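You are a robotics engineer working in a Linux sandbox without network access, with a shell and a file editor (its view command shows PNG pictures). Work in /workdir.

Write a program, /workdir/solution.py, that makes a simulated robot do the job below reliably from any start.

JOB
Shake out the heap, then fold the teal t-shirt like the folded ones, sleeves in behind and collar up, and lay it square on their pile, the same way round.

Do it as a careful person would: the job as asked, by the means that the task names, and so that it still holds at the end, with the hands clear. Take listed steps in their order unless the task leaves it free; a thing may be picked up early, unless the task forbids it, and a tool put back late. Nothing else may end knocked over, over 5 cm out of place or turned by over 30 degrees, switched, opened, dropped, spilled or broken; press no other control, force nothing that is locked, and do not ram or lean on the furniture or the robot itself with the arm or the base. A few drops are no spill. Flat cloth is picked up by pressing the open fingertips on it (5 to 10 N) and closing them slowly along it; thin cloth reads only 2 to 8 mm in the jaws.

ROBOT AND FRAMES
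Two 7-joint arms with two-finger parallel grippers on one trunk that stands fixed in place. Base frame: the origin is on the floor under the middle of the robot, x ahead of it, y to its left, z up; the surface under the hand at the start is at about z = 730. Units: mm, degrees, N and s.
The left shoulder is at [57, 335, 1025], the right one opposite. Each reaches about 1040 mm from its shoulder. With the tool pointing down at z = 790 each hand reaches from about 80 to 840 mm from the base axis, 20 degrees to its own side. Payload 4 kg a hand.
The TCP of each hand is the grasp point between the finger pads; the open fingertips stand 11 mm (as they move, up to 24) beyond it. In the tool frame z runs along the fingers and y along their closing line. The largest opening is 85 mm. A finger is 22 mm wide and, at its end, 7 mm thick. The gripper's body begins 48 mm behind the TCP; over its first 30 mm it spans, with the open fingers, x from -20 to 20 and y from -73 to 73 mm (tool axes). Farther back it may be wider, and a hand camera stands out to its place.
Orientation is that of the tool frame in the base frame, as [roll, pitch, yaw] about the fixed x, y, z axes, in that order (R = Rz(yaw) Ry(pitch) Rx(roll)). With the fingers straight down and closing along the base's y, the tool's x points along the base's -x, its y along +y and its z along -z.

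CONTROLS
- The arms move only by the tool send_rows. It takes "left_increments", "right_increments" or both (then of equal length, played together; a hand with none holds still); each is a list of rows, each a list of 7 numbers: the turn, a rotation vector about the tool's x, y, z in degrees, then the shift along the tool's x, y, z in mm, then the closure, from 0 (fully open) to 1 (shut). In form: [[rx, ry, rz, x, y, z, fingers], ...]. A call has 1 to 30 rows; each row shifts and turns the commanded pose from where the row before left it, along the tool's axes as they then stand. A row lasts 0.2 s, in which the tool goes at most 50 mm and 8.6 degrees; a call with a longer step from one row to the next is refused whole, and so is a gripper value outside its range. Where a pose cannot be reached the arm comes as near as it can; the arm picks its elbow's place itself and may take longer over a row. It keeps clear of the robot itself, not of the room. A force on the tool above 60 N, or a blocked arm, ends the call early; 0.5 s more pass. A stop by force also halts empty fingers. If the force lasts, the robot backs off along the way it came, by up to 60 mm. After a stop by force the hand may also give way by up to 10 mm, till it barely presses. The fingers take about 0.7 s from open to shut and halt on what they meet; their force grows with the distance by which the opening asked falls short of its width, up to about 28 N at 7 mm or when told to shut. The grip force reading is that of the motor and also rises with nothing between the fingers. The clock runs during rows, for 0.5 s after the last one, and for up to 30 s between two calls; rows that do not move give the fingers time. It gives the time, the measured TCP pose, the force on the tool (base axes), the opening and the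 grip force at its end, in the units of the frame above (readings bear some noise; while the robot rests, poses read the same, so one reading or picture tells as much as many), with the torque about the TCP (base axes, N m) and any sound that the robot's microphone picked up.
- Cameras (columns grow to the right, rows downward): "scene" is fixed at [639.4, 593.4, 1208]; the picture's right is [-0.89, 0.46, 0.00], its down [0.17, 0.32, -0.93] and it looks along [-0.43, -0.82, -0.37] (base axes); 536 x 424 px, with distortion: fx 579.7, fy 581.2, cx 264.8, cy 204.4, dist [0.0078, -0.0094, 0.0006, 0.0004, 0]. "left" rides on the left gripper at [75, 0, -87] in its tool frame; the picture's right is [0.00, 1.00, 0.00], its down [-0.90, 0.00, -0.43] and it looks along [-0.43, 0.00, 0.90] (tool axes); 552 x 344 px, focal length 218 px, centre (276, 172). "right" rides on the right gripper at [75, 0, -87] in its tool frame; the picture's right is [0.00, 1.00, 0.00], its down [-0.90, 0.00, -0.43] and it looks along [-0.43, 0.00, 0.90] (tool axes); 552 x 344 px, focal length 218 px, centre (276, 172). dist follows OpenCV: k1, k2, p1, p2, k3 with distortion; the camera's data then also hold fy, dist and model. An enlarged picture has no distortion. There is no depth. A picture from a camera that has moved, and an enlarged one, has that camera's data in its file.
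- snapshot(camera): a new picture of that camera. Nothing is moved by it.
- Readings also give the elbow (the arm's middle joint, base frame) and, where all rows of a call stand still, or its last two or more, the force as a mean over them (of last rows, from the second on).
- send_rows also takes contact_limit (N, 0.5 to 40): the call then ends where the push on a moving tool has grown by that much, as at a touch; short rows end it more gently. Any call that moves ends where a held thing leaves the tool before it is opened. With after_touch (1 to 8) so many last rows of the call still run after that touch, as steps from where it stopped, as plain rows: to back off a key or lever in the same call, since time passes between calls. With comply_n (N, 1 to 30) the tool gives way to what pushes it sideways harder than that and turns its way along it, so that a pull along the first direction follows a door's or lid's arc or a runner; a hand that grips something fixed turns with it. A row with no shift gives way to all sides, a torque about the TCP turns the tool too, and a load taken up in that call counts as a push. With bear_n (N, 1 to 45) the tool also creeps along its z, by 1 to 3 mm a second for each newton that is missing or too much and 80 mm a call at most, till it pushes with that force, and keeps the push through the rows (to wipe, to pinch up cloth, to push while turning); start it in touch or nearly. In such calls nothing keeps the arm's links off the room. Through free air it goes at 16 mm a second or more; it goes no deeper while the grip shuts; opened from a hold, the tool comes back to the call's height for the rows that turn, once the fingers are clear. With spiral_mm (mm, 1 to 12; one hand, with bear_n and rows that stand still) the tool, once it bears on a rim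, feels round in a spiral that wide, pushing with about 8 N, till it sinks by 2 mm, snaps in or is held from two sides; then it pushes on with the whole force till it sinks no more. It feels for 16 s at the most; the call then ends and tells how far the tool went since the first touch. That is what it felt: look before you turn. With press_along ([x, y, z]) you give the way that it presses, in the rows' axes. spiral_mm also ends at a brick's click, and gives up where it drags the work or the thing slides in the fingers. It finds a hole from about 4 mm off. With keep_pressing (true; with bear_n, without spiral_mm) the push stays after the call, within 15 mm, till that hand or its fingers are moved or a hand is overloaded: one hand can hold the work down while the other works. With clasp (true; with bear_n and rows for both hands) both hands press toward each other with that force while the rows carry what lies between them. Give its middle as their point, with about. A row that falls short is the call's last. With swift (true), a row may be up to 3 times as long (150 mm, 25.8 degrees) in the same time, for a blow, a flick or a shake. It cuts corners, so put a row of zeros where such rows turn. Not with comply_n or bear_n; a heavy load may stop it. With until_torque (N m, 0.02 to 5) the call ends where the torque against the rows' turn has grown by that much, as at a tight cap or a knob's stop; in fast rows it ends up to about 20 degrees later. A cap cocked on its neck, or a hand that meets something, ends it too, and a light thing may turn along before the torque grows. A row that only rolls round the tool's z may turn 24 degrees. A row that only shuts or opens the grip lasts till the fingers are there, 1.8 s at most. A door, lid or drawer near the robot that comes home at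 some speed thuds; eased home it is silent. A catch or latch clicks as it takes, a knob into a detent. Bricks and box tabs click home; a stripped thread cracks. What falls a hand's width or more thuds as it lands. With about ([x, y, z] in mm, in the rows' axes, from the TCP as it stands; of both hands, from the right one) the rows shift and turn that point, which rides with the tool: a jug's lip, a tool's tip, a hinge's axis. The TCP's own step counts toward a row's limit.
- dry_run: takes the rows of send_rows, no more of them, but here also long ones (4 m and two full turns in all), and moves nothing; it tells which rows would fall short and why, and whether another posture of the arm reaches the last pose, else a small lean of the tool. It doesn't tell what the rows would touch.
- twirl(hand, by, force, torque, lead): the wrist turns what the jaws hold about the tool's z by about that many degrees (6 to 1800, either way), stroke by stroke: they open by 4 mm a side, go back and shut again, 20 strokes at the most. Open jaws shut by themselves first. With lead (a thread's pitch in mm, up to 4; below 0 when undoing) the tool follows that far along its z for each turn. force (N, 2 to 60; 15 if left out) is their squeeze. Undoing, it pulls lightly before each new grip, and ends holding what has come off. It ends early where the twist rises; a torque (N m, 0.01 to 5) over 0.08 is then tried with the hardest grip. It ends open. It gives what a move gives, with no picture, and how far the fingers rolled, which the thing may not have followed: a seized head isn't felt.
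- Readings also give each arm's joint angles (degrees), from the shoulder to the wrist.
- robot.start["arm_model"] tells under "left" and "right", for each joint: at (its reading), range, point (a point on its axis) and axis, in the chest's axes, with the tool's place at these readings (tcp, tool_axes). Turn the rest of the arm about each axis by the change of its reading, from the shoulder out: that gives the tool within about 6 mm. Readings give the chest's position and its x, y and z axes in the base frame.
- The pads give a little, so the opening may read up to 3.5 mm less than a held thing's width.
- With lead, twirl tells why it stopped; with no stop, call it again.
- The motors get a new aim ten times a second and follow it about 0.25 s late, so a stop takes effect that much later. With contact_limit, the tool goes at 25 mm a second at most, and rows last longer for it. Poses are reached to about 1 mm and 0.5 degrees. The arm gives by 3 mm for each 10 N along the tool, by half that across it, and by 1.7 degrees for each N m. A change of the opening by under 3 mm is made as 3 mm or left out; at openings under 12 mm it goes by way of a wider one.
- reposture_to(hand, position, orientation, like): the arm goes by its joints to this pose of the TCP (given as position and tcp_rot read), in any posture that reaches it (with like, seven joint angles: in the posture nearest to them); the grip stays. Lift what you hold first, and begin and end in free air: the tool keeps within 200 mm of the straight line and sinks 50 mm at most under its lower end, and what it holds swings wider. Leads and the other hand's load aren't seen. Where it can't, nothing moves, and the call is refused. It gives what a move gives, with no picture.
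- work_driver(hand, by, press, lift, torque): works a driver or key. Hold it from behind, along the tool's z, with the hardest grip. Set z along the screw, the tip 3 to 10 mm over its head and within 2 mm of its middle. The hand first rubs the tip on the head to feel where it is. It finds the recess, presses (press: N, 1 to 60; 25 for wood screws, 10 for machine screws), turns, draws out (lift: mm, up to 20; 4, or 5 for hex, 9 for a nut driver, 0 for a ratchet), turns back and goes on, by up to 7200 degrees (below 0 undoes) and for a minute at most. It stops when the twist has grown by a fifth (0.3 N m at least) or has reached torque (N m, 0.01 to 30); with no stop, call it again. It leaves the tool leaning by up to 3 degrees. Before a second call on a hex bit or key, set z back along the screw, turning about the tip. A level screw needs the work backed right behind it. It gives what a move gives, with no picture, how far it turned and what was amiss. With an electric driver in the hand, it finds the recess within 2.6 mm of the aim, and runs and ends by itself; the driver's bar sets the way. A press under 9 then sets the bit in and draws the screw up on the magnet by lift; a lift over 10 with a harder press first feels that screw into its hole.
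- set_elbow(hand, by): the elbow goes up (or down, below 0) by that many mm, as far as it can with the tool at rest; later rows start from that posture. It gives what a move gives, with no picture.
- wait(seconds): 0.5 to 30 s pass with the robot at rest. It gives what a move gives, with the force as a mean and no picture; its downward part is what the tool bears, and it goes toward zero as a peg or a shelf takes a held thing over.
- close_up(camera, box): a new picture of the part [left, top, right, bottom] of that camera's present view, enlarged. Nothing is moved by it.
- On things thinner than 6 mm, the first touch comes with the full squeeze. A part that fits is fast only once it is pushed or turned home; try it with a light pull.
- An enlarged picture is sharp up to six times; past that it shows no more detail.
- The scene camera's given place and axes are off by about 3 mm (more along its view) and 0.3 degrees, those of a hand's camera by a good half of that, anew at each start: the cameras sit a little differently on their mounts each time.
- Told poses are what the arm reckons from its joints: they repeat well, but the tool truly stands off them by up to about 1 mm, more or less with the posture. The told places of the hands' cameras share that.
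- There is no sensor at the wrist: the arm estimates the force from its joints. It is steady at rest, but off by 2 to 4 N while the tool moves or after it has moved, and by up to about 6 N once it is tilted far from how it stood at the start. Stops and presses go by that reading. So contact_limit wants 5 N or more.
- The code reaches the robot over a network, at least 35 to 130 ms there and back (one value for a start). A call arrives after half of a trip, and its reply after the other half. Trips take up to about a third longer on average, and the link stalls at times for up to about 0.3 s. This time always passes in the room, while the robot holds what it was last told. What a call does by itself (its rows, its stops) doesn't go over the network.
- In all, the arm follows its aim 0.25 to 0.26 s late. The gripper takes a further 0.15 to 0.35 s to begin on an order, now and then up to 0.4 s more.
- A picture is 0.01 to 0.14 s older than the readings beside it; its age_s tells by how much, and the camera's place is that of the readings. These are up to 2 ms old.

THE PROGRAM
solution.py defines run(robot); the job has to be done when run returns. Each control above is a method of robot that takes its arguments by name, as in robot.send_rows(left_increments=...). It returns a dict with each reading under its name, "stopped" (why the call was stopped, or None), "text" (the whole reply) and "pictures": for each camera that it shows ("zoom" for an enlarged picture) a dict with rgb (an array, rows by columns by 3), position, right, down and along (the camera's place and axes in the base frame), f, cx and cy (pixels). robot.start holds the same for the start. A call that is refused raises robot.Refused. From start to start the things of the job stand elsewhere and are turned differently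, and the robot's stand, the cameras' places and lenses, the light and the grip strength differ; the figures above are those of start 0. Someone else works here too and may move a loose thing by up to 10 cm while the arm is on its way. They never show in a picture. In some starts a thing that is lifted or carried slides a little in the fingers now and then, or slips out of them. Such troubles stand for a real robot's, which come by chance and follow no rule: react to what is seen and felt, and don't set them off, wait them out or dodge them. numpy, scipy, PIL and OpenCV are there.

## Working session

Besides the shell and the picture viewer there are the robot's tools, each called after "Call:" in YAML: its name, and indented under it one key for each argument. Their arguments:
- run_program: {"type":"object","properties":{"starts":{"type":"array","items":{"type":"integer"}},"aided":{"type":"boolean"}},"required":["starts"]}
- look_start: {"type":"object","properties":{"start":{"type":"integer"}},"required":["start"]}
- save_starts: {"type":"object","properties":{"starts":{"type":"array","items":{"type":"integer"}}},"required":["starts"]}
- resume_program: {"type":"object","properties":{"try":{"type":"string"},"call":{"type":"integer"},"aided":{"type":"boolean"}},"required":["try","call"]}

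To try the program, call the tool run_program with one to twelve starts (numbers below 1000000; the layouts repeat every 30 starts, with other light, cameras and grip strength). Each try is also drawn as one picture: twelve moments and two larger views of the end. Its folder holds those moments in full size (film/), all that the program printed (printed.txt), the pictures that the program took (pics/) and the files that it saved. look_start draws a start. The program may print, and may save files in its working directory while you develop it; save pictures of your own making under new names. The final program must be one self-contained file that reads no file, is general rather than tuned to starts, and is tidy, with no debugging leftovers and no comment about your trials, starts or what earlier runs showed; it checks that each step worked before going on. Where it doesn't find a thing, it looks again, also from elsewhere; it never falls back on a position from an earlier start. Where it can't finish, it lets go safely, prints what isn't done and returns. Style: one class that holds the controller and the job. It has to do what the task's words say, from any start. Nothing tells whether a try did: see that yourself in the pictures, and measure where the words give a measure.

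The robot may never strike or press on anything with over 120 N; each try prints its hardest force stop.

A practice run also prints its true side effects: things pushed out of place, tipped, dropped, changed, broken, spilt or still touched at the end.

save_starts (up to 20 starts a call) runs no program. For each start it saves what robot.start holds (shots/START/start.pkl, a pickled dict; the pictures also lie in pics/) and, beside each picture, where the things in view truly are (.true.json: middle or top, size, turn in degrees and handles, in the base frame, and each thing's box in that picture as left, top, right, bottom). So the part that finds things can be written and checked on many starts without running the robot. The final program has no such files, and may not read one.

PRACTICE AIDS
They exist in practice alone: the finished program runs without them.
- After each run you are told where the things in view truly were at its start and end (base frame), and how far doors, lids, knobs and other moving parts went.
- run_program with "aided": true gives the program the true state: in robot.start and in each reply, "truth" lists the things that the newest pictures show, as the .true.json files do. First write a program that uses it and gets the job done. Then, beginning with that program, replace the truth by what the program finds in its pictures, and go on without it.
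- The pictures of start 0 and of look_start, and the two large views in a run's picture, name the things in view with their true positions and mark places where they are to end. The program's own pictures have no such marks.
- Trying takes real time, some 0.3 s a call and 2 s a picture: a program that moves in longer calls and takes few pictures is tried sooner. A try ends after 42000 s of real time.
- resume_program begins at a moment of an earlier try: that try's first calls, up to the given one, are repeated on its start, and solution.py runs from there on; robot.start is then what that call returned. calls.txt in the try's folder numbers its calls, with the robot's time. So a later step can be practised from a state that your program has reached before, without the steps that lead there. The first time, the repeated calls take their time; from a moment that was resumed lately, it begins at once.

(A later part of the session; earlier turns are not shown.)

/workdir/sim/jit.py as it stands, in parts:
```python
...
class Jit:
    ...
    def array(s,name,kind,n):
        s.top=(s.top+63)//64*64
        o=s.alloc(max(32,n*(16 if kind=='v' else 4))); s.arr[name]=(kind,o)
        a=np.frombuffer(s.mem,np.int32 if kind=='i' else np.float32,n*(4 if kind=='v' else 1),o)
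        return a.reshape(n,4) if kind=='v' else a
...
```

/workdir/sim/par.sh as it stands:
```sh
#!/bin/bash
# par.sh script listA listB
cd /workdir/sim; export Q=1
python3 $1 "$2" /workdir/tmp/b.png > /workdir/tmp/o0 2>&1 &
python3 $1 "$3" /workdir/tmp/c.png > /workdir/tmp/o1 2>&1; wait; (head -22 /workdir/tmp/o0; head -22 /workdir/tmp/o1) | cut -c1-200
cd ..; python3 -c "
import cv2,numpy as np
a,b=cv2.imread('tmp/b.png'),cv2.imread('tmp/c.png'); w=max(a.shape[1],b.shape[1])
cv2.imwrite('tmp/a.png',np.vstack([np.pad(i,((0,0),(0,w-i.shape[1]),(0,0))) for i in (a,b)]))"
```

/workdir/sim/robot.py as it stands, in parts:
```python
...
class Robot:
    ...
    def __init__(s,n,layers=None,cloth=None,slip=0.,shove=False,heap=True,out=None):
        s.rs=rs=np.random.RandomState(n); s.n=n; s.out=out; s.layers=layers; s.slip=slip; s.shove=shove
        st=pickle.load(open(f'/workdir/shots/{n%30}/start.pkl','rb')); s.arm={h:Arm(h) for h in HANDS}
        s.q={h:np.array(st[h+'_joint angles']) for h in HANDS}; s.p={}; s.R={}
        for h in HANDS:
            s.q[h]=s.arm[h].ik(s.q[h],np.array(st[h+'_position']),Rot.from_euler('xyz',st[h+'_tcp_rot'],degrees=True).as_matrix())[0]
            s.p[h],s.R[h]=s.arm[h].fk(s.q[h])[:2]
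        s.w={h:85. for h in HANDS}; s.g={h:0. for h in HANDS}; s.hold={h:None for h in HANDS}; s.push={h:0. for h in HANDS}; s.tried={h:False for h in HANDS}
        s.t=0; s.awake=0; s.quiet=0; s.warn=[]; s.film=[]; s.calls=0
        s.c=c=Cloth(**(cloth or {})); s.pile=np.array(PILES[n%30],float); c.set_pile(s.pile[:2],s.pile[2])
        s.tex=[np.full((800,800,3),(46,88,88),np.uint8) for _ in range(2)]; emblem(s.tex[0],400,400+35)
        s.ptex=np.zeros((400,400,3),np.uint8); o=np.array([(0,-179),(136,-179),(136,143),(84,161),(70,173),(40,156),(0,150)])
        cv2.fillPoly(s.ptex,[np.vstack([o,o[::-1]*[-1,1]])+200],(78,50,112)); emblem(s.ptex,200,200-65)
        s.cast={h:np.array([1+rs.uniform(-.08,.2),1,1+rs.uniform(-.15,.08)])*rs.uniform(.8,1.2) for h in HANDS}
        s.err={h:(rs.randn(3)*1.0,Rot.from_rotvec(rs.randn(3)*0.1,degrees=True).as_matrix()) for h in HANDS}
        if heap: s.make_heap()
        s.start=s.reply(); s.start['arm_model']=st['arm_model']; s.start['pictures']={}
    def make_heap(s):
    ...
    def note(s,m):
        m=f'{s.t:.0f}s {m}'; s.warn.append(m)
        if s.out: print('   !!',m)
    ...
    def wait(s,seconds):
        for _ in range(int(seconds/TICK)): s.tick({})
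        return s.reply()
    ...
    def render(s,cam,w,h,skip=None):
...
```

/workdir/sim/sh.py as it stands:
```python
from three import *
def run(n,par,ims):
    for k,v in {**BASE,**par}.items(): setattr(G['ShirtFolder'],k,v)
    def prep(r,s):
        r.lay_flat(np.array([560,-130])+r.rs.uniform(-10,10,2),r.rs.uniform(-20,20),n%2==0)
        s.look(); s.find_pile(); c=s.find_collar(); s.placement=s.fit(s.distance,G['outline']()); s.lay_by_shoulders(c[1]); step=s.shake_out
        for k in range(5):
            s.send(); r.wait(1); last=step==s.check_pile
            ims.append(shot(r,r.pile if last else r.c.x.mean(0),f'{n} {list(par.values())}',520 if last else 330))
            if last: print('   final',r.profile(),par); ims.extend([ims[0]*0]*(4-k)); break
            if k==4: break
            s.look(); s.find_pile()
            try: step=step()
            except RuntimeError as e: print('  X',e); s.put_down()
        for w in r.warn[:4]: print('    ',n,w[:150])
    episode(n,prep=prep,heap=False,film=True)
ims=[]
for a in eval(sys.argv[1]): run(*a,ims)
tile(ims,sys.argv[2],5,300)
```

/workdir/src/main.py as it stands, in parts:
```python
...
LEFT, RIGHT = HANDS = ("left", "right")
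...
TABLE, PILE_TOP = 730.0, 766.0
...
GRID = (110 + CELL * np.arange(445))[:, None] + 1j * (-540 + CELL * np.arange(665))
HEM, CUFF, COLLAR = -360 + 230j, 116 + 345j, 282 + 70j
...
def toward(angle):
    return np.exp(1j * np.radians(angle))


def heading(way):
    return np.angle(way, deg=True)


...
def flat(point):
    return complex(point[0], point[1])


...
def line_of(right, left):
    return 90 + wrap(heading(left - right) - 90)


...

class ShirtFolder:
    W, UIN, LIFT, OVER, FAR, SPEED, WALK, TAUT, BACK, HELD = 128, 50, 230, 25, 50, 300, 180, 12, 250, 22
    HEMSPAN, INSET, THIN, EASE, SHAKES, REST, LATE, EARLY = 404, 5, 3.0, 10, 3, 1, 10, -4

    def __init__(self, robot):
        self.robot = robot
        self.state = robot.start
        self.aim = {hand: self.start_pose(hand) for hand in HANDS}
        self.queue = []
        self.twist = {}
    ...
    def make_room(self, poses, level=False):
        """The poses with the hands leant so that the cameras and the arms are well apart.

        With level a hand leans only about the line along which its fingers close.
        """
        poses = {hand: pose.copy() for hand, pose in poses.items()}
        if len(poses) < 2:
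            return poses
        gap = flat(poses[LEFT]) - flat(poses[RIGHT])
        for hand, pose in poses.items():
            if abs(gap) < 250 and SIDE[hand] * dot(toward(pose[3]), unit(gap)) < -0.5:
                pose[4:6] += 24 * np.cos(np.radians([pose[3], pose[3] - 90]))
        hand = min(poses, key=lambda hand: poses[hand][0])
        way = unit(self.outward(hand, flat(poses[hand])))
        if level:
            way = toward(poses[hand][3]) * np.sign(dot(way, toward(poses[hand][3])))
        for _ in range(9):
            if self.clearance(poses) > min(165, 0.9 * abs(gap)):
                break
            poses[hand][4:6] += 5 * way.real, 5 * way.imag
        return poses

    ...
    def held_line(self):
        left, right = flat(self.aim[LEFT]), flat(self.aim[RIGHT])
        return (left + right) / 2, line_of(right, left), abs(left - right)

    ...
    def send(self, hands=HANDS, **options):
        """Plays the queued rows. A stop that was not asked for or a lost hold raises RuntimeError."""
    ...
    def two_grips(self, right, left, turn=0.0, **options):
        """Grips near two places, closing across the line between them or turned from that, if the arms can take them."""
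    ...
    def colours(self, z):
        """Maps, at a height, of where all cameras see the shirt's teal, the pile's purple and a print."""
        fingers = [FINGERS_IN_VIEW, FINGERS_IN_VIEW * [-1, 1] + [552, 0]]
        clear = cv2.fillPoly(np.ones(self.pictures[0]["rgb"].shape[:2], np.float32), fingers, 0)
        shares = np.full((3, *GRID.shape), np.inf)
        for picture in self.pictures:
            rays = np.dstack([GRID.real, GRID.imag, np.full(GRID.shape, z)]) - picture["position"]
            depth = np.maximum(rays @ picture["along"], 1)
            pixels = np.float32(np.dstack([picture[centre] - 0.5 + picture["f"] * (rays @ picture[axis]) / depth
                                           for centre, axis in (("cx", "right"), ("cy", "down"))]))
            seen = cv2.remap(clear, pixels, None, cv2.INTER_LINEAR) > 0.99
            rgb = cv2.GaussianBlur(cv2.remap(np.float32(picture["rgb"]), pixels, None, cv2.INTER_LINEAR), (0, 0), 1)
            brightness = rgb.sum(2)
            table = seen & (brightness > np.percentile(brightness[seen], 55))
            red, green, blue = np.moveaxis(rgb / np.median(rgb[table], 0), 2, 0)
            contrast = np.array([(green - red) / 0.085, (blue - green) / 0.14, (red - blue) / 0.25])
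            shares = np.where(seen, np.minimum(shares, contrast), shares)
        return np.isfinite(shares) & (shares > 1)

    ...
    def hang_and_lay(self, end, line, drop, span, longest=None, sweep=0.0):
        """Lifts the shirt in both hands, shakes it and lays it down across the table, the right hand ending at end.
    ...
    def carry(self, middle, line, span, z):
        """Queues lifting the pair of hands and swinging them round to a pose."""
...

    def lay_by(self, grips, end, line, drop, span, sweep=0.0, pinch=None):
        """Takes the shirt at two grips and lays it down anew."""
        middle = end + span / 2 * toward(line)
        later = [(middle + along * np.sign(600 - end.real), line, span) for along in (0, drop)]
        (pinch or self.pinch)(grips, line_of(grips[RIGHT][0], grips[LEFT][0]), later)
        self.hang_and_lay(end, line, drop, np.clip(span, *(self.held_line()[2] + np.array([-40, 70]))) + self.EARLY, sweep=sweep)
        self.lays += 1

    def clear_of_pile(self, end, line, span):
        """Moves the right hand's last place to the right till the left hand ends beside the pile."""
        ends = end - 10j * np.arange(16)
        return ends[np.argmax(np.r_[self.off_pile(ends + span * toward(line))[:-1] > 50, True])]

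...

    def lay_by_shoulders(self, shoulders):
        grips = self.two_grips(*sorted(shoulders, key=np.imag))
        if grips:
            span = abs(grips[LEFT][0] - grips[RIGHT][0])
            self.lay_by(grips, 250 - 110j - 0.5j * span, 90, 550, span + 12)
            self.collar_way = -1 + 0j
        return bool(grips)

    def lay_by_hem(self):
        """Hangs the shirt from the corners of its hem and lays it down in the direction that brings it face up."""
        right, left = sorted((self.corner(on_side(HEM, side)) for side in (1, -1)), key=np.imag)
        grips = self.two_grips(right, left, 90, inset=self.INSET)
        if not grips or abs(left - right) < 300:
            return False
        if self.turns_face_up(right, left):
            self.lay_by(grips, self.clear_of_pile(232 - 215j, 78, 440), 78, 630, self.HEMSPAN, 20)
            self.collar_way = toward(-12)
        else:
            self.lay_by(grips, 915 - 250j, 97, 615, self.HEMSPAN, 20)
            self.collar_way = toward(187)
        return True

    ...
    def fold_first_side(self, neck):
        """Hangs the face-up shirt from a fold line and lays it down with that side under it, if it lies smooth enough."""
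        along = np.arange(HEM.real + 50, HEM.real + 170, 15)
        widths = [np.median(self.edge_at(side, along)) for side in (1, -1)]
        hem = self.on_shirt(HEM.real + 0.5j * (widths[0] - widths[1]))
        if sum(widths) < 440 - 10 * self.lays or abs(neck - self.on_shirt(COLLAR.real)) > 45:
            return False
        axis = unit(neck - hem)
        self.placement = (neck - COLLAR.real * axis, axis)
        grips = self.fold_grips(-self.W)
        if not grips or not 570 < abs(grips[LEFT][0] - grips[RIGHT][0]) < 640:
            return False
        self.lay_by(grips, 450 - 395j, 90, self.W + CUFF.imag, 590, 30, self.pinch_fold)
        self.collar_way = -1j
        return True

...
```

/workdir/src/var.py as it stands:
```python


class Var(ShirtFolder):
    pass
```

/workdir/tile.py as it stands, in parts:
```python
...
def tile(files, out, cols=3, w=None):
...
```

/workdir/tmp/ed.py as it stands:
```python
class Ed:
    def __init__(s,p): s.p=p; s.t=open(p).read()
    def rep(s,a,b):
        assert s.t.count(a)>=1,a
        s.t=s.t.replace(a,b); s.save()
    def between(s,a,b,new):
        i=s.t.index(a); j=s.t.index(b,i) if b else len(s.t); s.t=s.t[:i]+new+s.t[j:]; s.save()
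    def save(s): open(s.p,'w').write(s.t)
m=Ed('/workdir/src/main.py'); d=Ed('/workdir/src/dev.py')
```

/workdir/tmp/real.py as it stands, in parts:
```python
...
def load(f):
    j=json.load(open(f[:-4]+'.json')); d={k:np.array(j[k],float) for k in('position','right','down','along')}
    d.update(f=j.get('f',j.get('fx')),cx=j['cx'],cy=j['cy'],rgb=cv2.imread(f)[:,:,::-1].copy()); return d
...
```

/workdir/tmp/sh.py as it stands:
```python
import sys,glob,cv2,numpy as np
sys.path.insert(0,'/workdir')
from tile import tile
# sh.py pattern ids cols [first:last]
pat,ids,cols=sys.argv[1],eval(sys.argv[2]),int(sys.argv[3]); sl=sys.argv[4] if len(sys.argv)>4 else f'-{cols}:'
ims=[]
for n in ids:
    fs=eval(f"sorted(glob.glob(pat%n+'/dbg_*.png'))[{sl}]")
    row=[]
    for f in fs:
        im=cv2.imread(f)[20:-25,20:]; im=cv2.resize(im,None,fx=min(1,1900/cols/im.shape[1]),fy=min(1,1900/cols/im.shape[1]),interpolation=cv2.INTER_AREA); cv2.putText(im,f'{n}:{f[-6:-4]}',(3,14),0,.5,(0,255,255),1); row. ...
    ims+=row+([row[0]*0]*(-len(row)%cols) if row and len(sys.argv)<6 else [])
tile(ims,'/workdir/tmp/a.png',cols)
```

View /workdir/tmp/a.png

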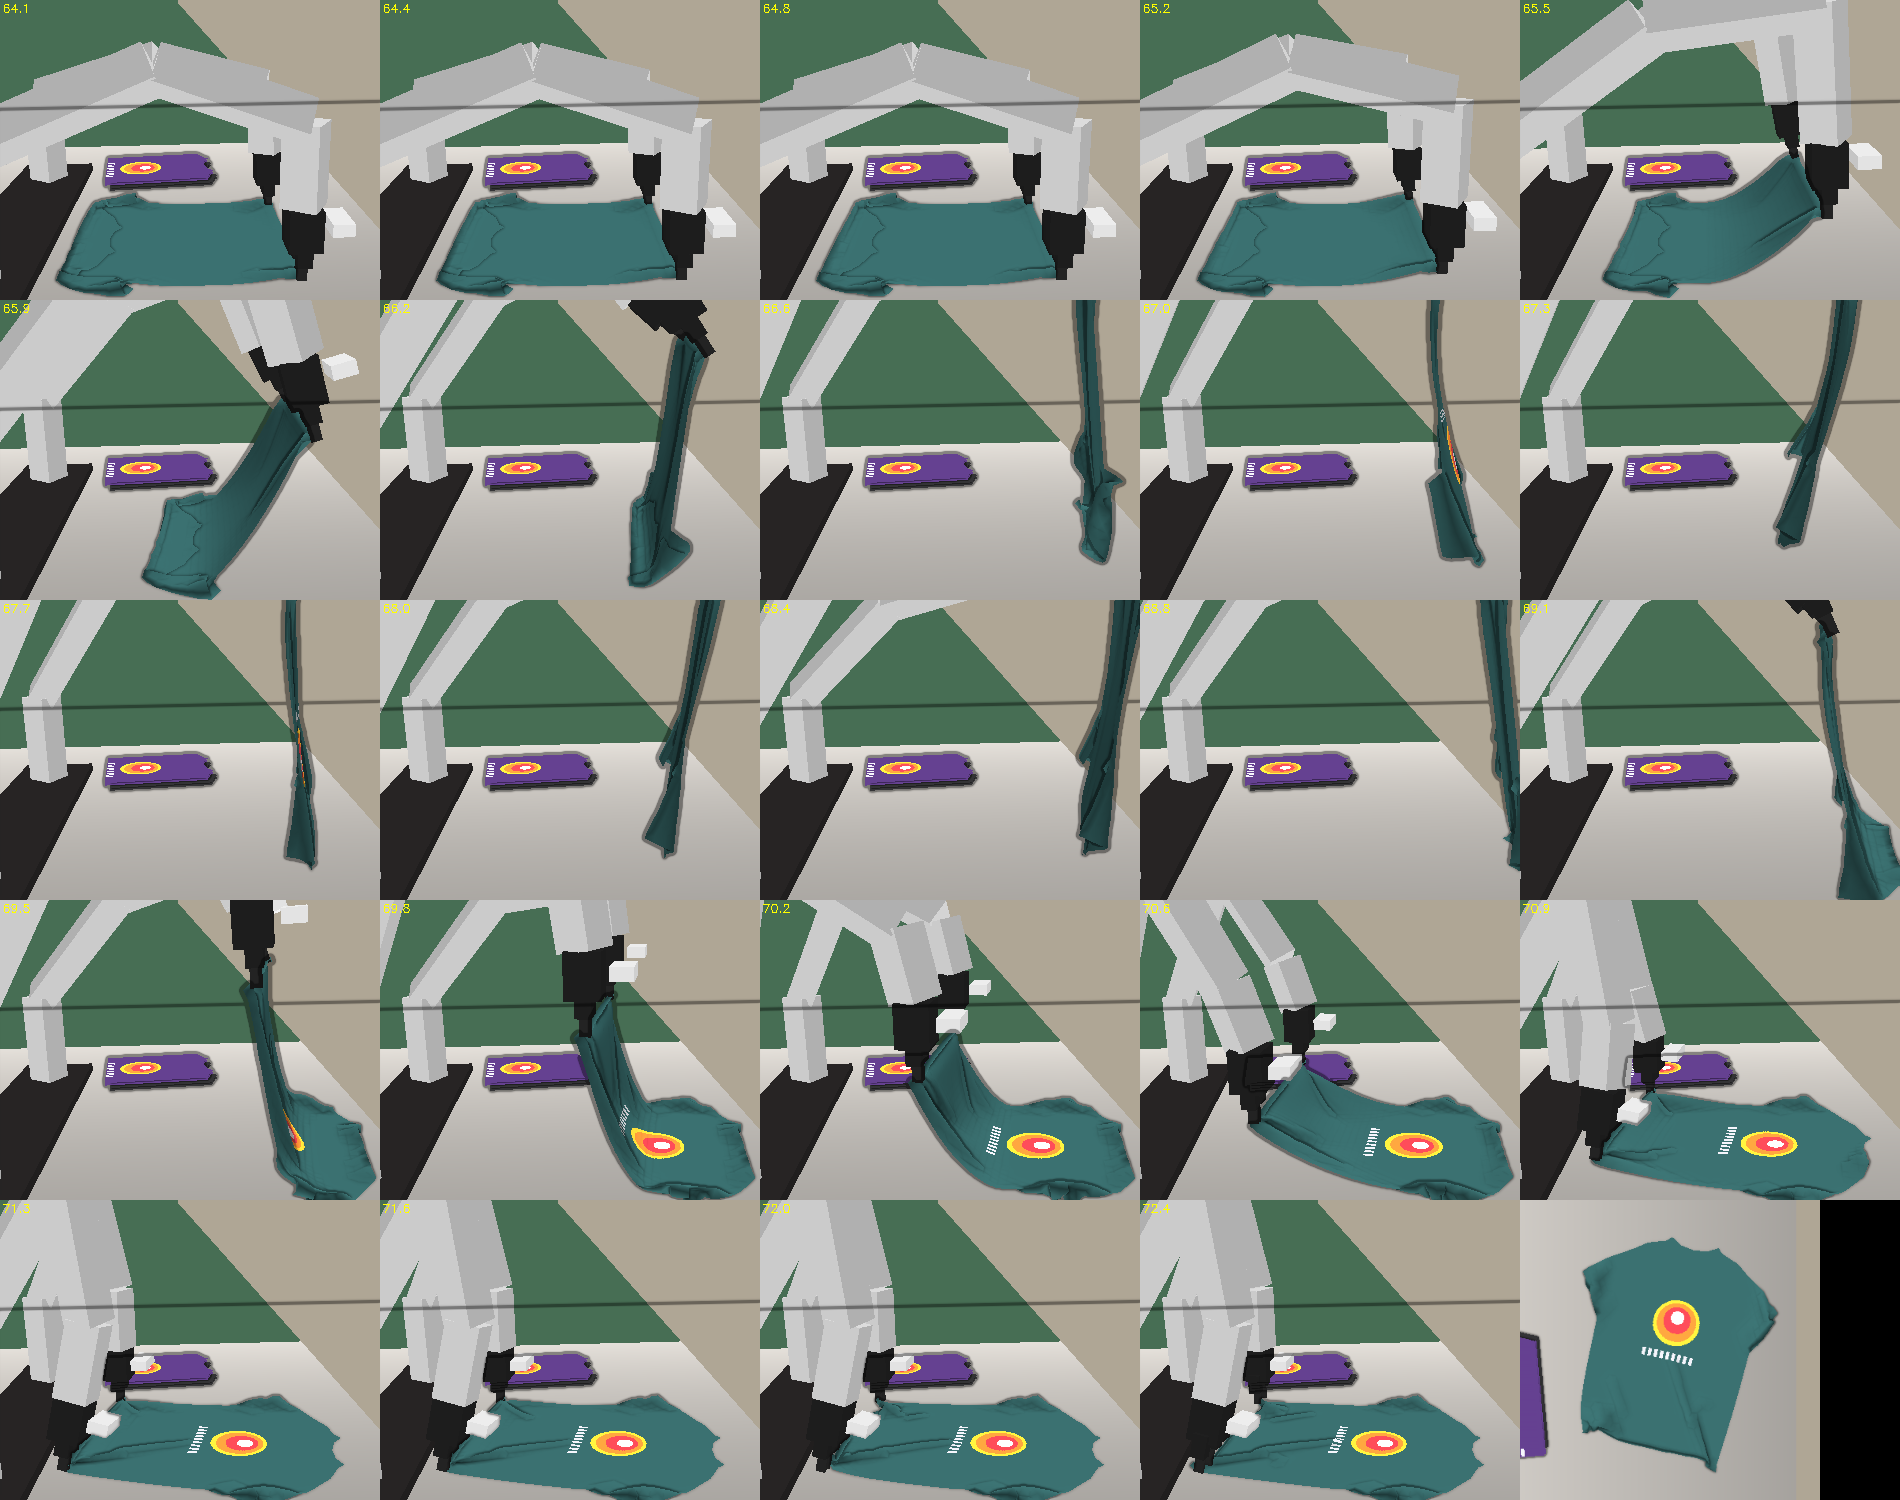

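```bash
cd /workdir; python3 - <<'EOF'
import pickle,glob,numpy as np,sys,cv2
sys.path.insert(0,'/workdir'); from tile import tile
ims=[]
for n in range(30):
    s=pickle.load(open(f'shots/{n}/start.pkl','rb')); p=s['pictures']['scene']
    def px(P):
        r=np.array(P)-p['position']; return np.round([p[c]+p['f']*(r@p[a])/(r@p['along']) for c,a in(('cx','right'),('cy','down'))]).astype(int)
    if n%3==0: print(n,np.round(p['position']),np.round(p['along'],2),round(p['f']),p['rgb'].shape,px([430,-110,1090]),px([430,-110,900]))
    if n<12:
        im=np.ascontiguousarray(p['rgb'][:,:,::-1]); cv2.circle(im,tuple(int(v) for v in px([430,-110,1090])),40,(0,0,255),1); ims.append(im)
tile(ims,'tmp/a.png',6,315)
print([k for k in p if k!='rgb'])
EOF
sed -n 190,276p sim/robot.py | cut -c1-240
```

```text
0 [ 639.  593. 1208.] [-0.43 -0.82 -0.37] 580 (424, 536, 3) [150  79] [161 221]
3 [  59.  679. 1140.] [ 0.4  -0.89 -0.22] 580 (424, 536, 3) [253 106] [253 229]
6 [ 236.  678. 1228.] [ 0.13 -0.93 -0.36] 580 (424, 536, 3) [205  90] [209 217]
9 [ 814.  424. 1212.] [-0.66 -0.64 -0.39] 580 (424, 536, 3) [158  76] [169 230]
12 [ 758.  569. 1088.] [-0.56 -0.81 -0.2 ] 580 (424, 536, 3) [174  87] [179 233]
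15 [ 851.  526. 1166.] [-0.66 -0.69 -0.29] 580 (424, 536, 3) [156  92] [164 232]
18 [ 725.  626. 1165.] [-0.5  -0.81 -0.3 ] 580 (424, 536, 3) [165  82] [172 218]
21 [ 236.  704. 1061.] [ 0.21 -0.97 -0.14] 580 (424, 536, 3) [253 104] [253 236]
24 [ 263.  646. 1190.] [ 0.17 -0.93 -0.32] 580 (424, 536, 3) [246  87] [247 222]
27 [ 720.  627. 1256.] [-0.44 -0.81 -0.39] 580 (424, 536, 3) [190  90] [196 217]
['position', 'right', 'down', 'along', 'f', 'cx', 'cy', 'fy', 'dist', 'model', 'age_s']
        for _ in range(int(seconds/TICK)): s.tick({})
        return s.reply()
    def reposture_to(s,hand,position,orientation,like):
        a=s.arm[hand]; R=Rot.from_euler('xyz',orientation,degrees=True).as_matrix(); q0=s.q[hand]
        q1,e,er,P=a.ik(np.clip(like,*a.rng.T),np.array(position,float),R,60)
        if e>2 or er>1: s.note(f'{hand} REPOSTURE refused {np.round(position)} {np.round(like)}'); raise Refused('no posture')
        keep=s.warn; note=s.note; got=[]; s.note=got.append; s.q[hand]=q1; s.check(set()); s.note=note
        if any('SELF' in m or 'BASE' in m for m in got): s.q[hand]=q0; s.note('REPOSTURE refused '+got[0]); raise Refused('it found no way there; nothing moved')
        s.calls+=1; seen={'self'}
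        for u in np.linspace(0,1,12):
            s.q[hand]=q0+(q1-q0)*u; s.p[hand],s.R[hand]=a.fk(s.q[hand])[:2]; s.check(seen)
            for _ in range(4): s.tick({})
        s.t+=5; return s.reply()
    def set_elbow(s,hand,by):
        a=s.arm[hand]; q=s.q[hand]; z0=a.fk(q)[2][3,2]
        for _ in range(120):
            p,R,P,J=a.jac(q); nl=np.linalg.svd(J)[2][-1]; dz=a.fk(q+nl)[2][3,2]-P[3,2]
            if abs(dz)<.1 or abs(P[3,2]-z0)>abs(by): break
            q=a.ik(q+nl*np.sign(dz*by),s.p[hand],s.R[hand],4)[0]
        s.q[hand]=q; return s.wait(1.5)
    def scene(s,skip=None):
        c=s.c; V=[c.x]; col=[]; a=np.radians(s.pile[2])
        def add(v,k): V.append(v); col.append(k)
        for h in HANDS:
            p,R,P,_=s.arm[h].fk(s.q[h]); p,R=s.p[h],s.R[h]; w=s.w[h]/2; e=ext(s.w[h])
            for k in(-1,1):
                add(box(p,R,(-11,11),(k*w,k*(w+7)),(e-40,e)),(30,30,30)); add(box(p,R,(-16,16),(k*(w+2),k*(w+30)),(-70,e-40)),(25,25,25))
            if h!=skip: add(box(p,R,(-35,35),(-40,40),(-140,-50)),(25,25,25)); add(box(p,R,(50,95),(-45,45),(-115,-88)),(190,190,190)); add(limb(p-R[:,2]*140,P[5],38),(170,170,170))
            add(limb(P[5],P[3],38),(170,170,170)); add(limb(P[3],P[1],40),(170,170,170)); add(limb(P[1]*[1,1,0]+[0,0,750],P[1],42),(170,170,170))
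        add(box(np.zeros(3),np.eye(3),(-50,180),(-480,480),(725,755)),(30,28,28))
        T=np.vstack([c.T]+[BOX+len(c.uv)+8*i for i in range(len(col))])
        return np.vstack(V),T,np.array(col,float)
    def render(s,cam,w,h,skip=None):
        c=s.c; V,T,col=s.scene(skip); I,B,Z=c.raster(V,T,cam,w,h); f4=lambda v:np.asarray(v,'f4')
        ray=f4(cam['along'])+f4((np.arange(w)+.5-cam['cx'])/cam['f'])[None,:,None]*f4(cam['right'])+f4((np.arange(h)+.5-cam['cy'])/cam['f'])[:,None,None]*f4(cam['down'])
        def plane(z):
            t=(z-cam['position'][2])/np.minimum(ray[...,2],-1e-3); return f4(cam['position'][0]+t*ray[...,0]),f4(cam['position'][1]+t*ray[...,1]),t
        x,y,far=plane(730); im=np.empty((h,w,3),'f4'); im[:]=(150,147,143); im*=(1.05+(y-300)/4000).clip(.7,1.2)[...,None]
        im[(x>1003)|(y<-495)]=(135,128,115); im[(x<1003)&(y>800)]=(55,85,65); a=np.radians(s.pile[2])
        for z in(740,749,758,766):
            x,y,t=plane(z); x-=s.pile[0]; y-=s.pile[1]
            g=cv2.remap(s.ptex,f4(200-x*np.sin(a)+y*np.cos(a)),f4(200+x*np.cos(a)+y*np.sin(a)-(14 if z<750 else 0)),cv2.INTER_NEAREST); m=g[...,2]>0
            im[m]=g[m] if z>750 else(40,40,42); far=np.where(m,t,far)
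        nt=len(c.T); vis=(I>=0)&(Z*(far+3)>1); m=vis&(I<nt); k=c.T[I[m]]; b=B[m][...,None]; c.f['normals']()
        n=(c.NR[k,:3]*b).sum(1); uv=((c.uv[k]*b).sum(1)+400).astype(int); x=c.x; fn=np.cross(x[c.T[:,1]]-x[c.T[:,0]],x[c.T[:,2]]-x[c.T[:,0]])
        front=(fn[I[m]]*ray[m]).sum(1)<0
        im[m]=np.where(front[:,None],s.tex[0][uv[:,1],uv[:,0]],s.tex[1][uv[:,1],uv[:,0]])*(0.5+0.55*np.abs(n@[.25,.35,.9]))[:,None]
        m2=vis&~m; im[m2]=col[(I[m2]-nt)//12]*(0.8+0.04*((I[m2]-nt)%12//2))[:,None]
        d=f4(np.minimum(np.where(m,1/(Z+1e-9),far),3000)); im*=(1-np.clip((d-cv2.GaussianBlur(d,(0,0),w/250))/14,0,.4))[...,None]
        return im
    def camera(s,h):
        p,R=s.p[h],s.R[h]; return dict(position=p+R@[75,0,-87],right=R[:,1].copy(),down=R@[-.9028,0,-.43],along=R@[-.43,0,.9028],f=217.5,cx=276.,cy=172.)
    def shoot(s,h,cam,over):
        dp,dR=s.err[h]; true=dict(position=cam['position']+dp,**{k:dR@cam[k] for k in('right','down','along')},**{k:cam[k]*over for k in('f','cx','cy')})
        im=cv2.resize(s.render(true,552*over,344*over,h),(552,344),interpolation=cv2.INTER_AREA); im=cv2.GaussianBlur(im,(0,0),.5)
        cam['rgb']=(im*s.cast[h]+s.rs.randn(344,552,1)*2).clip(0,255).astype('u1'); s.wait(.12); return cam
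    def snapshot(s,camera): return {} if camera=='scene' else dict(pictures={camera:s.shoot(camera,s.camera(camera),2)})
    def close_up(s,camera,box):
        cam=s.camera(camera); k=min(552/(box[2]-box[0]),344/(box[3]-box[1])); cam.update(f=cam['f']*k,cx=(276-box[0])*k,cy=(172-box[1])*k)
        return dict(pictures={'zoom':s.shoot(camera,cam,1)})
    def view(s,pos,at,f,w,h):
        a=np.array(at,float)-pos; a/=np.linalg.norm(a); r=np.cross(a,[0.02,0,1]); r/=np.linalg.norm(r)
        return (s.render(dict(position=np.array(pos,float),along=a,right=r,down=np.cross(a,r),f=f,cx=w/2,cy=h/2),w,h)*1.3).clip(0,255).astype('u1')[:,:,::-1].copy()
    def frame(s):
        im=s.view([1900,-700,1700],[480,70,960],380,240,210); cv2.putText(im,f'{s.t:.1f}',(2,12),0,.4,(0,255,255),1); s.film.append(im)
    def judge(s):
        c=s.c; x=c.x; a=np.radians(s.pile[2]); U=np.array([[np.cos(a),np.sin(a)],[-np.sin(a),np.cos(a)]]); L=(x[:,:2]-s.pile[:2])@U.T
        lo,hi=L.min(0),L.max(0); neck=(s.where([0,240])[:2]-s.pile[:2])@U.T; edges=np.array([lo[0]+179,hi[0]-173,lo[1]+136,hi[1]-136])
        z,uv=s.hits(s.where([0,35])); c.f['normals'](); front=(np.abs(c.uv[:,0])<110)&(c.uv[:,1]>-30); up=c.NR[front,2].mean()
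        top=np.mean([np.linalg.norm(s.hits(x[k]+1e-3)[1][:1]-c.uv[k])<15 for k in np.where(front&(np.arange(len(x))>=c.nb))[0]])
        m=np.zeros((600,600),'u1')
        for t in c.T: cv2.fillConvexPoly(m,(L[t]+300).astype('i4'),1)
        side=lambda k:np.array([np.where(r)[0][[0,-1]] for r in k if r.any()] or [[0,0]])
        e=side(m[int(lo[1])+330:int(hi[1])+270])[:,0]; f=side(m.T[int(lo[0])+325:int(hi[0])+255]); wob=max(np.ptp(e),*np.ptp(f,axis=0))
        ok=np.abs(edges).max()<22 and abs(edges[1]-edges[0])<22 and abs(edges[3]-edges[2])<22 and abs(neck[1])<20 and neck[0]>100 and up>.9 and top>.97 and wob<=20 and not any(s.hold.values())
        return dict(ok=bool(ok),edges=edges.round().tolist(),neck=neck.round().tolist(),up=round(float(up),2),top=round(float(top),2),wob=int(wob),zmax=int(x[:,2].max()),t=int(s.t),awake=int(s.awake),calls=s.calls)
    def profile(s,c0=None,ang=None):
        c=s.c; a=np.radians(s.pile[2] if ang is None else ang); U=np.array([[np.cos(a),np.sin(a)],[-np.sin(a),np.cos(a)]]); L=(c.x[:,:2]-(s.pile[:2] if c0 is None else c0))@U.T
        m=np.zeros((900,900),'u1')
        for t in c.T: cv2.fillConvexPoly(m,(L[t]+450).astype('i4'),1)
        lo,hi=L[:,0].min(),L[:,0].max(); ks=np.linspace(lo+20,hi-60,8).astype(int)+450
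        e=np.array([np.where(m[:,k])[0][[0,-1]]-450 for k in ks])
        return f'x {lo:.0f}..{hi:.0f} R {e[:,0].tolist()} L {e[:,1].tolist()} z {np.percentile(c.x[:,2],[90,100]).round().tolist()}'
    def save_film(s,name,first=0,last=None,cols=8,step=1):
        f=s.film[first:last:step]; f=f+[f[0]*0]*(-len(f)%cols); cv2.imwrite(name,np.vstack([np.hstack(f[i:i+cols]) for i in range(0,len(f),cols)]))
if __name__=='__main__':
    for n in range(int(sys.argv[1]),24,2): Robot(n)
```

View /workdir/tmp/a.png

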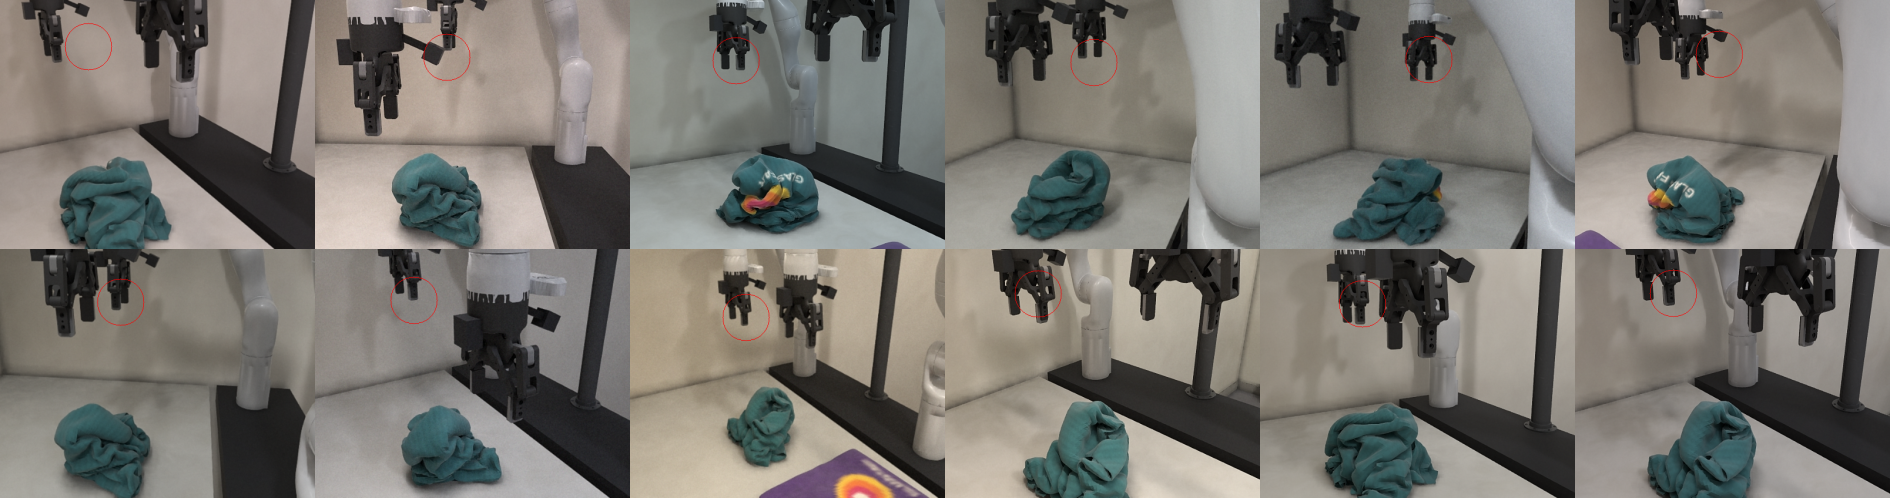

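```bash
cd /workdir; cat > tmp/e6.py <<'EOF'
exec(open('/workdir/tmp/ed.py').read())
m.rep('''class ShirtFolder:
''','''def pixels_of(picture, places, z):
    """Where points at these places and heights show in a picture."""
    rays = np.dstack(np.broadcast_arrays(places.real, places.imag, z)) - picture["position"]
    depth = np.maximum(rays @ picture["along"], 1)
    return np.float32(np.dstack([picture[centre] - 0.5 + picture["f"] * (rays @ picture[axis]) / depth
                                 for centre, axis in (("cx", "right"), ("cy", "down"))]))


class ShirtFolder:
''')
m.between('''            rays = np.dstack([GRID.real, GRID.imag, np.full(GRID.shape, z)]) - picture["position"]''','''            seen = cv2''','''            pixels = pixels_of(picture, GRID, z)
''')
m.between("    def lay_by(self","    def clear_of_pile",'''    def take(self, grips, later, span, pinch=None):
        """Pinches the shirt at two grips. Gives the span nearest to the wanted one that suits them."""
        (pinch or self.pinch)(grips, line_of(grips[RIGHT][0], grips[LEFT][0]), [(middle, line, span) for middle, line in later])
        self.lays += 1
        return np.clip(span, *(self.held_line()[2] + np.array([-40, 70]))) + self.EARLY

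    def lay_by(self, grips, end, line, drop, span, sweep=0.0, pinch=None):
        """Takes the shirt at two grips and lays it down anew."""
        middle = end + span / 2 * toward(line)
        span = self.take(grips, [(middle + along * np.sign(600 - end.real), line) for along in (0, drop)], span, pinch)
        self.hang_and_lay(end, line, drop, span, sweep=sweep)

''')
m.between("    def lay_by_shoulders","    def lay_by_hem",'''    def shows_print(self, middle, line, top):
        """Whether the scene camera sees the print on the shirt that hangs below this line."""
        self.send()
        picture = self.robot.snapshot(camera="scene")["pictures"]["scene"]
        along, down = np.meshgrid(np.arange(-200, 200, 4), np.arange(40, 400, 4))
        rgb = cv2.remap(np.float32(picture["rgb"]), pixels_of(picture, middle + along * toward(line), top - down), None, cv2.INTER_LINEAR)
        area = ((rgb[..., 0] > 2 * rgb[..., 2]) & (rgb[..., 0] > 50)).sum() * 4 ** 2
        self.note(f"print area {area}")
        return area > 1200

    def lay_by_shoulders(self, shoulders):
        """Hangs the shirt from its shoulders, sees where its front is and lays it down with that up."""
        grips = self.two_grips(*sorted(shoulders, key=np.imag))
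        if not grips:
            return False
        near, middle, far, top = 250 - 110j, 490 - 110j, 870 - 110j, TABLE + 566
        sight = heading(flat(self.robot.start["pictures"]["scene"]["position"]) - middle)
        line = sight + (38 if sight < 90 else -38)
        span = self.take(grips, [(middle, line), (near, 90), (far, 90)], abs(grips[LEFT][0] - grips[RIGHT][0]) + 12)
        self.carry(middle, line, span, top)
        front_is_far = self.shows_print(middle, line, top) == (line > sight)
        self.hang_and_lay((near if front_is_far else far) - 0.5j * span, 90, 550, span)
        self.collar_way = -1 + 0j if front_is_far else 1 + 0j
        return True

''')
m.rep('''        if not grips or not 570 < abs(grips[LEFT][0] - grips[RIGHT][0]) < 640:
            return False
        self.lay_by(grips, 450 - 395j, 90, self.W + CUFF.imag, 590, 30, self.pinch_fold)''','''        length = abs(grips[LEFT][0] - grips[RIGHT][0]) if grips else 0
        self.note(f"first: widths {np.round(widths)} length {length:.0f}")
        if not 570 - 12 * self.lays < length < 640:
            return False
        self.lay_by(grips, 450 - 395j, 90, self.W + CUFF.imag, min(590, length + 5), 30, self.pinch_fold)''')
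r=Ed('/workdir/sim/robot.py')
r.rep("s.start['pictures']={}","s.start['pictures']={'scene':{k:(np.array(v,float) if isinstance(v,list) else v) for k,v in st['pictures']['scene'].items()}}")
r.rep("    def snapshot(s,camera): return {} if camera=='scene' else dict","""    def scenepic(s):
        cam=dict(s.start['pictures']['scene']); cam['rgb']=s.render(cam,536,424).clip(0,255).astype('u1'); s.wait(.12); return dict(pictures={'scene':cam})
    def snapshot(s,camera): return s.scenepic() if camera=='scene' else dict""")
EOF
python3 tmp/e6.py; time sim/par.sh sh.py "[(8,{}),(0,{}),(4,{})]" "[(3,{}),(15,{}),(7,dict(LIFT=150))]"; grep -h "print area" tmp/sim/{8,0,4,3,15,7}/log.txt
```

```text
   final x -189..158 R [-132, -147, -147, -152, -151, -140, -135, -134] L [136, 144, 147, 148, 147, 148, 158, 154] z [802.0, 826.0] {}
   final x -178..173 R [-119, -135, -144, -148, -153, -158, -163, -159] L [136, 140, 143, 146, 146, 149, 126, 119] z [800.0, 826.0] {}
   final x -184..180 R [-121, -134, -136, -136, -135, -133, -114, -115] L [135, 144, 150, 153, 157, 162, 140, 136] z [798.0, 824.0] {}
   final x -183..177 R [-124, -132, -131, -139, -136, -135, -127, -113] L [128, 137, 139, 143, 148, 150, 145, 151] z [800.0, 821.0] {}
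   final x -179..181 R [-122, -140, -146, -150, -157, -156, -146, -145] L [127, 149, 155, 175, 186, 206, 125, 126] z [796.0, 822.0] {}
   final x -185..180 R [-125, -139, -144, -148, -150, -149, -106, -106] L [134, 145, 148, 150, 150, 153, 154, 146] z [796.0, 829.0] {'LIFT': 150}
     7 right SHORT 7 1 at [ 462. -224.  905.] q [-10.  26. -53. 145. -62. -50.  37.]
     7 right upper WALL [  57. -334. 1025.] [ 228. -465. 1386.]
[    2 c  30.2] print area 0
[    2 c  30.4] print area 0
[    2 c  30.2] print area 12896
[    2 c  30.2] print area 0
[    2 c  30.2] print area 9056
[    3 c  30.2] print area 8912
real	1m3.353s
user	2m0.928s
sys	0m1.756s
```

View /workdir/tmp/a.png

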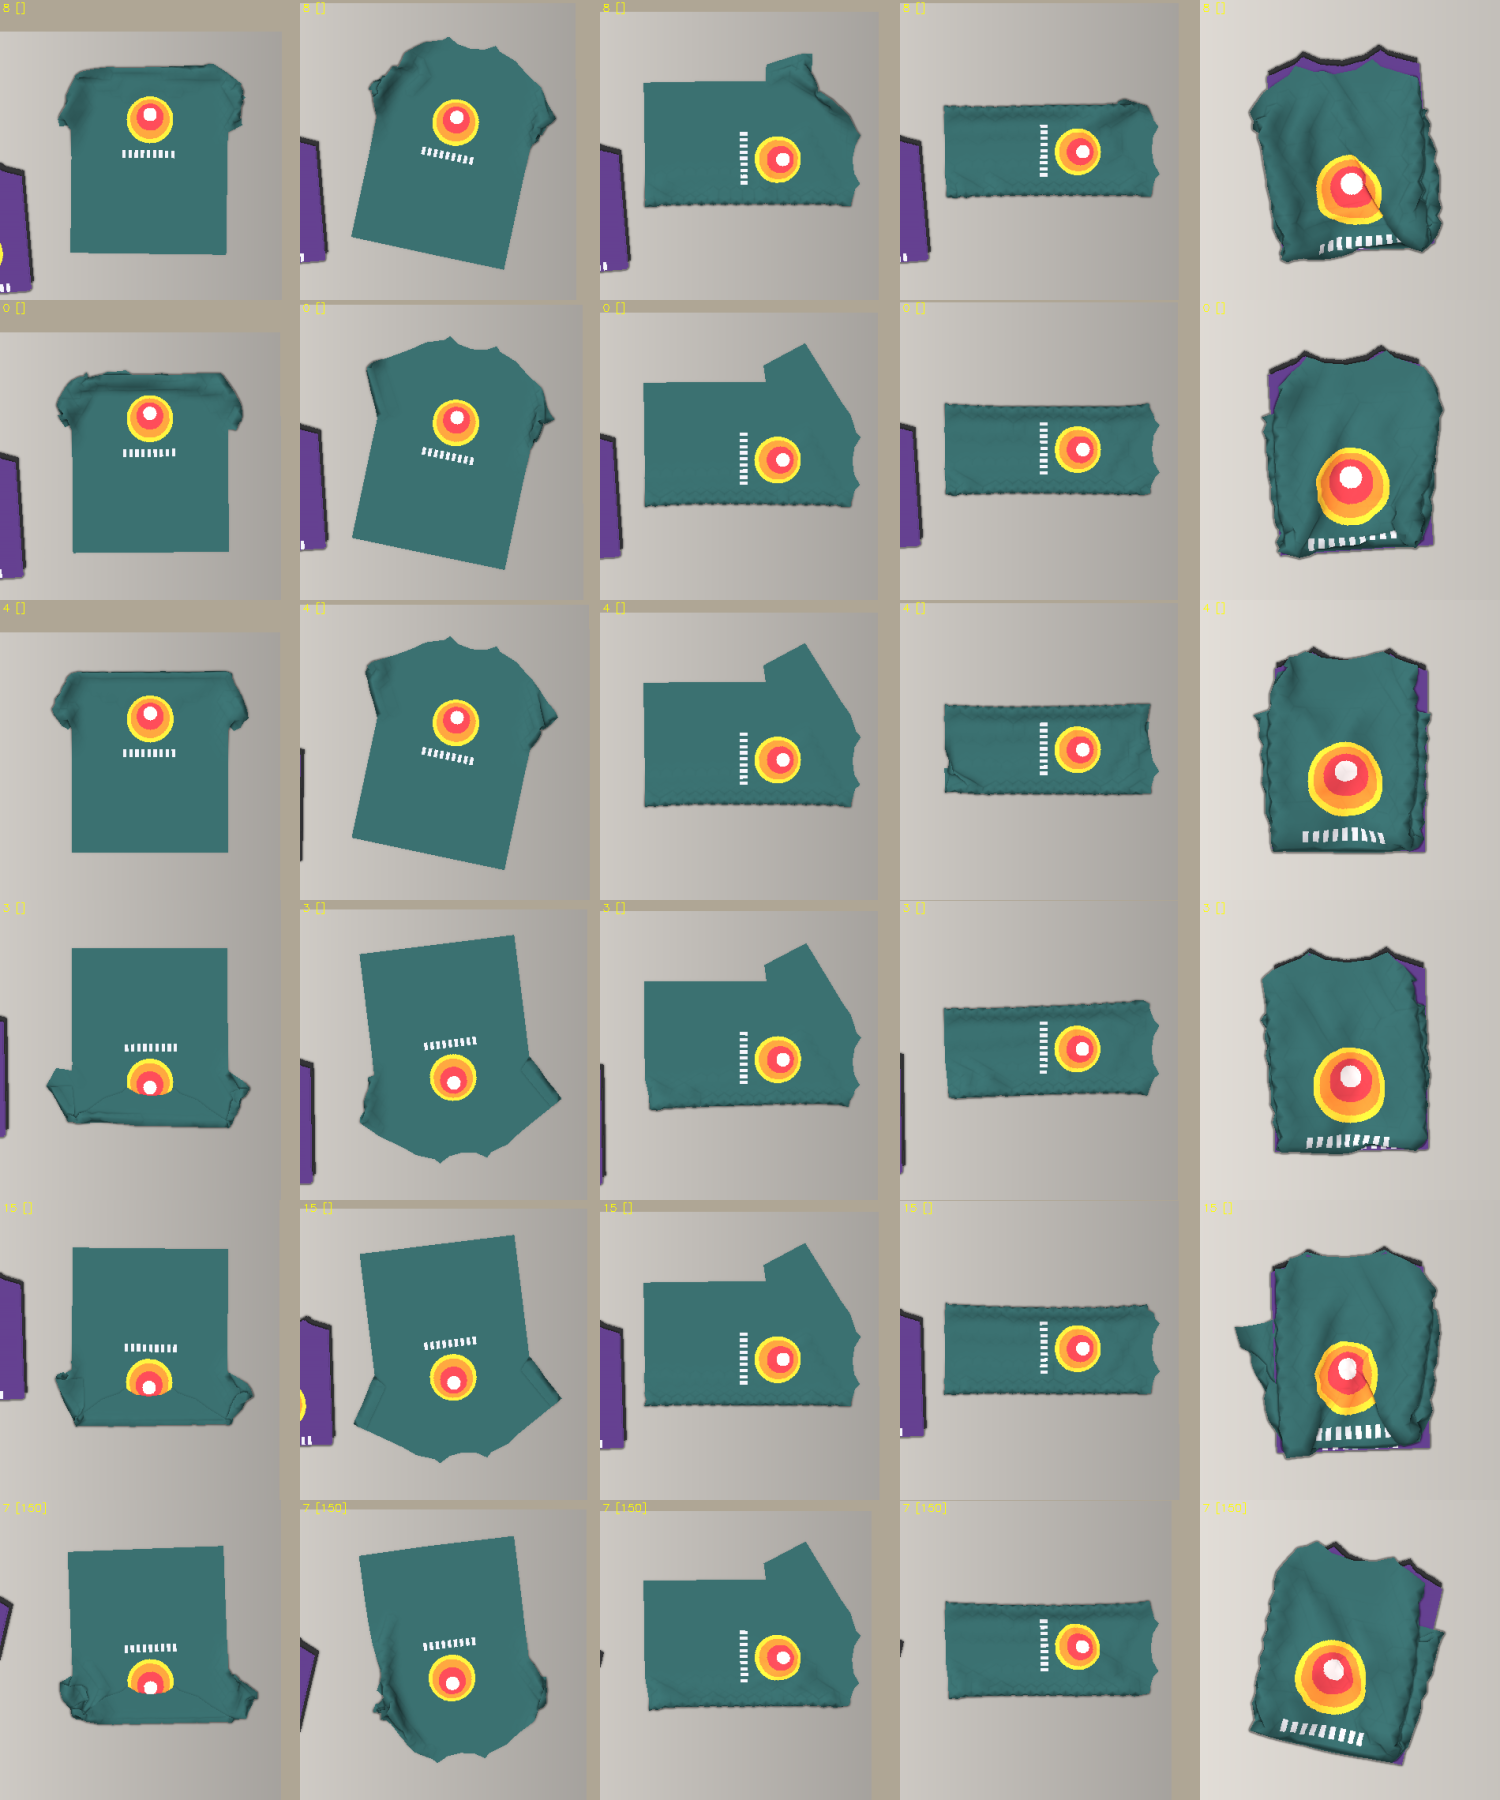

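```bash
cd /workdir; python3 - <<'EOF'
exec(open('/workdir/tmp/ed.py').read())
m.rep("pose[4:6] += 24 * np.cos","pose[4:6] += 21 * np.cos")
EOF
cd sim; (CLS=Real timeout 500 python3 go.py "[1]" > ../tmp/o0 2>&1 &) ; CLS=Real timeout 500 python3 go.py "[5]" 2>&1 | cut -c1-400; sleep 15; cut -c1-400 ../tmp/o0; cd ..; cat src/main.py src/var.py src/dev.py > solution.py
```

```text
5 {'ok': False, 'edges': [-3.0, 1.0, -30.0, 59.0], 'neck': [128.0, 14.0], 'up': 0.9, 'top': 0.91, 'wob': 87, 'zmax': 825, 't': 638, 'awake': 193, 'calls': 155} 97s []
1 {'ok': False, 'edges': [-10.0, 7.0, -27.0, 64.0], 'neck': [142.0, 16.0], 'up': 0.94, 'top': 0.99, 'wob': 112, 'zmax': 811, 't': 300, 'awake': 86, 'calls': 73} 43s []
```

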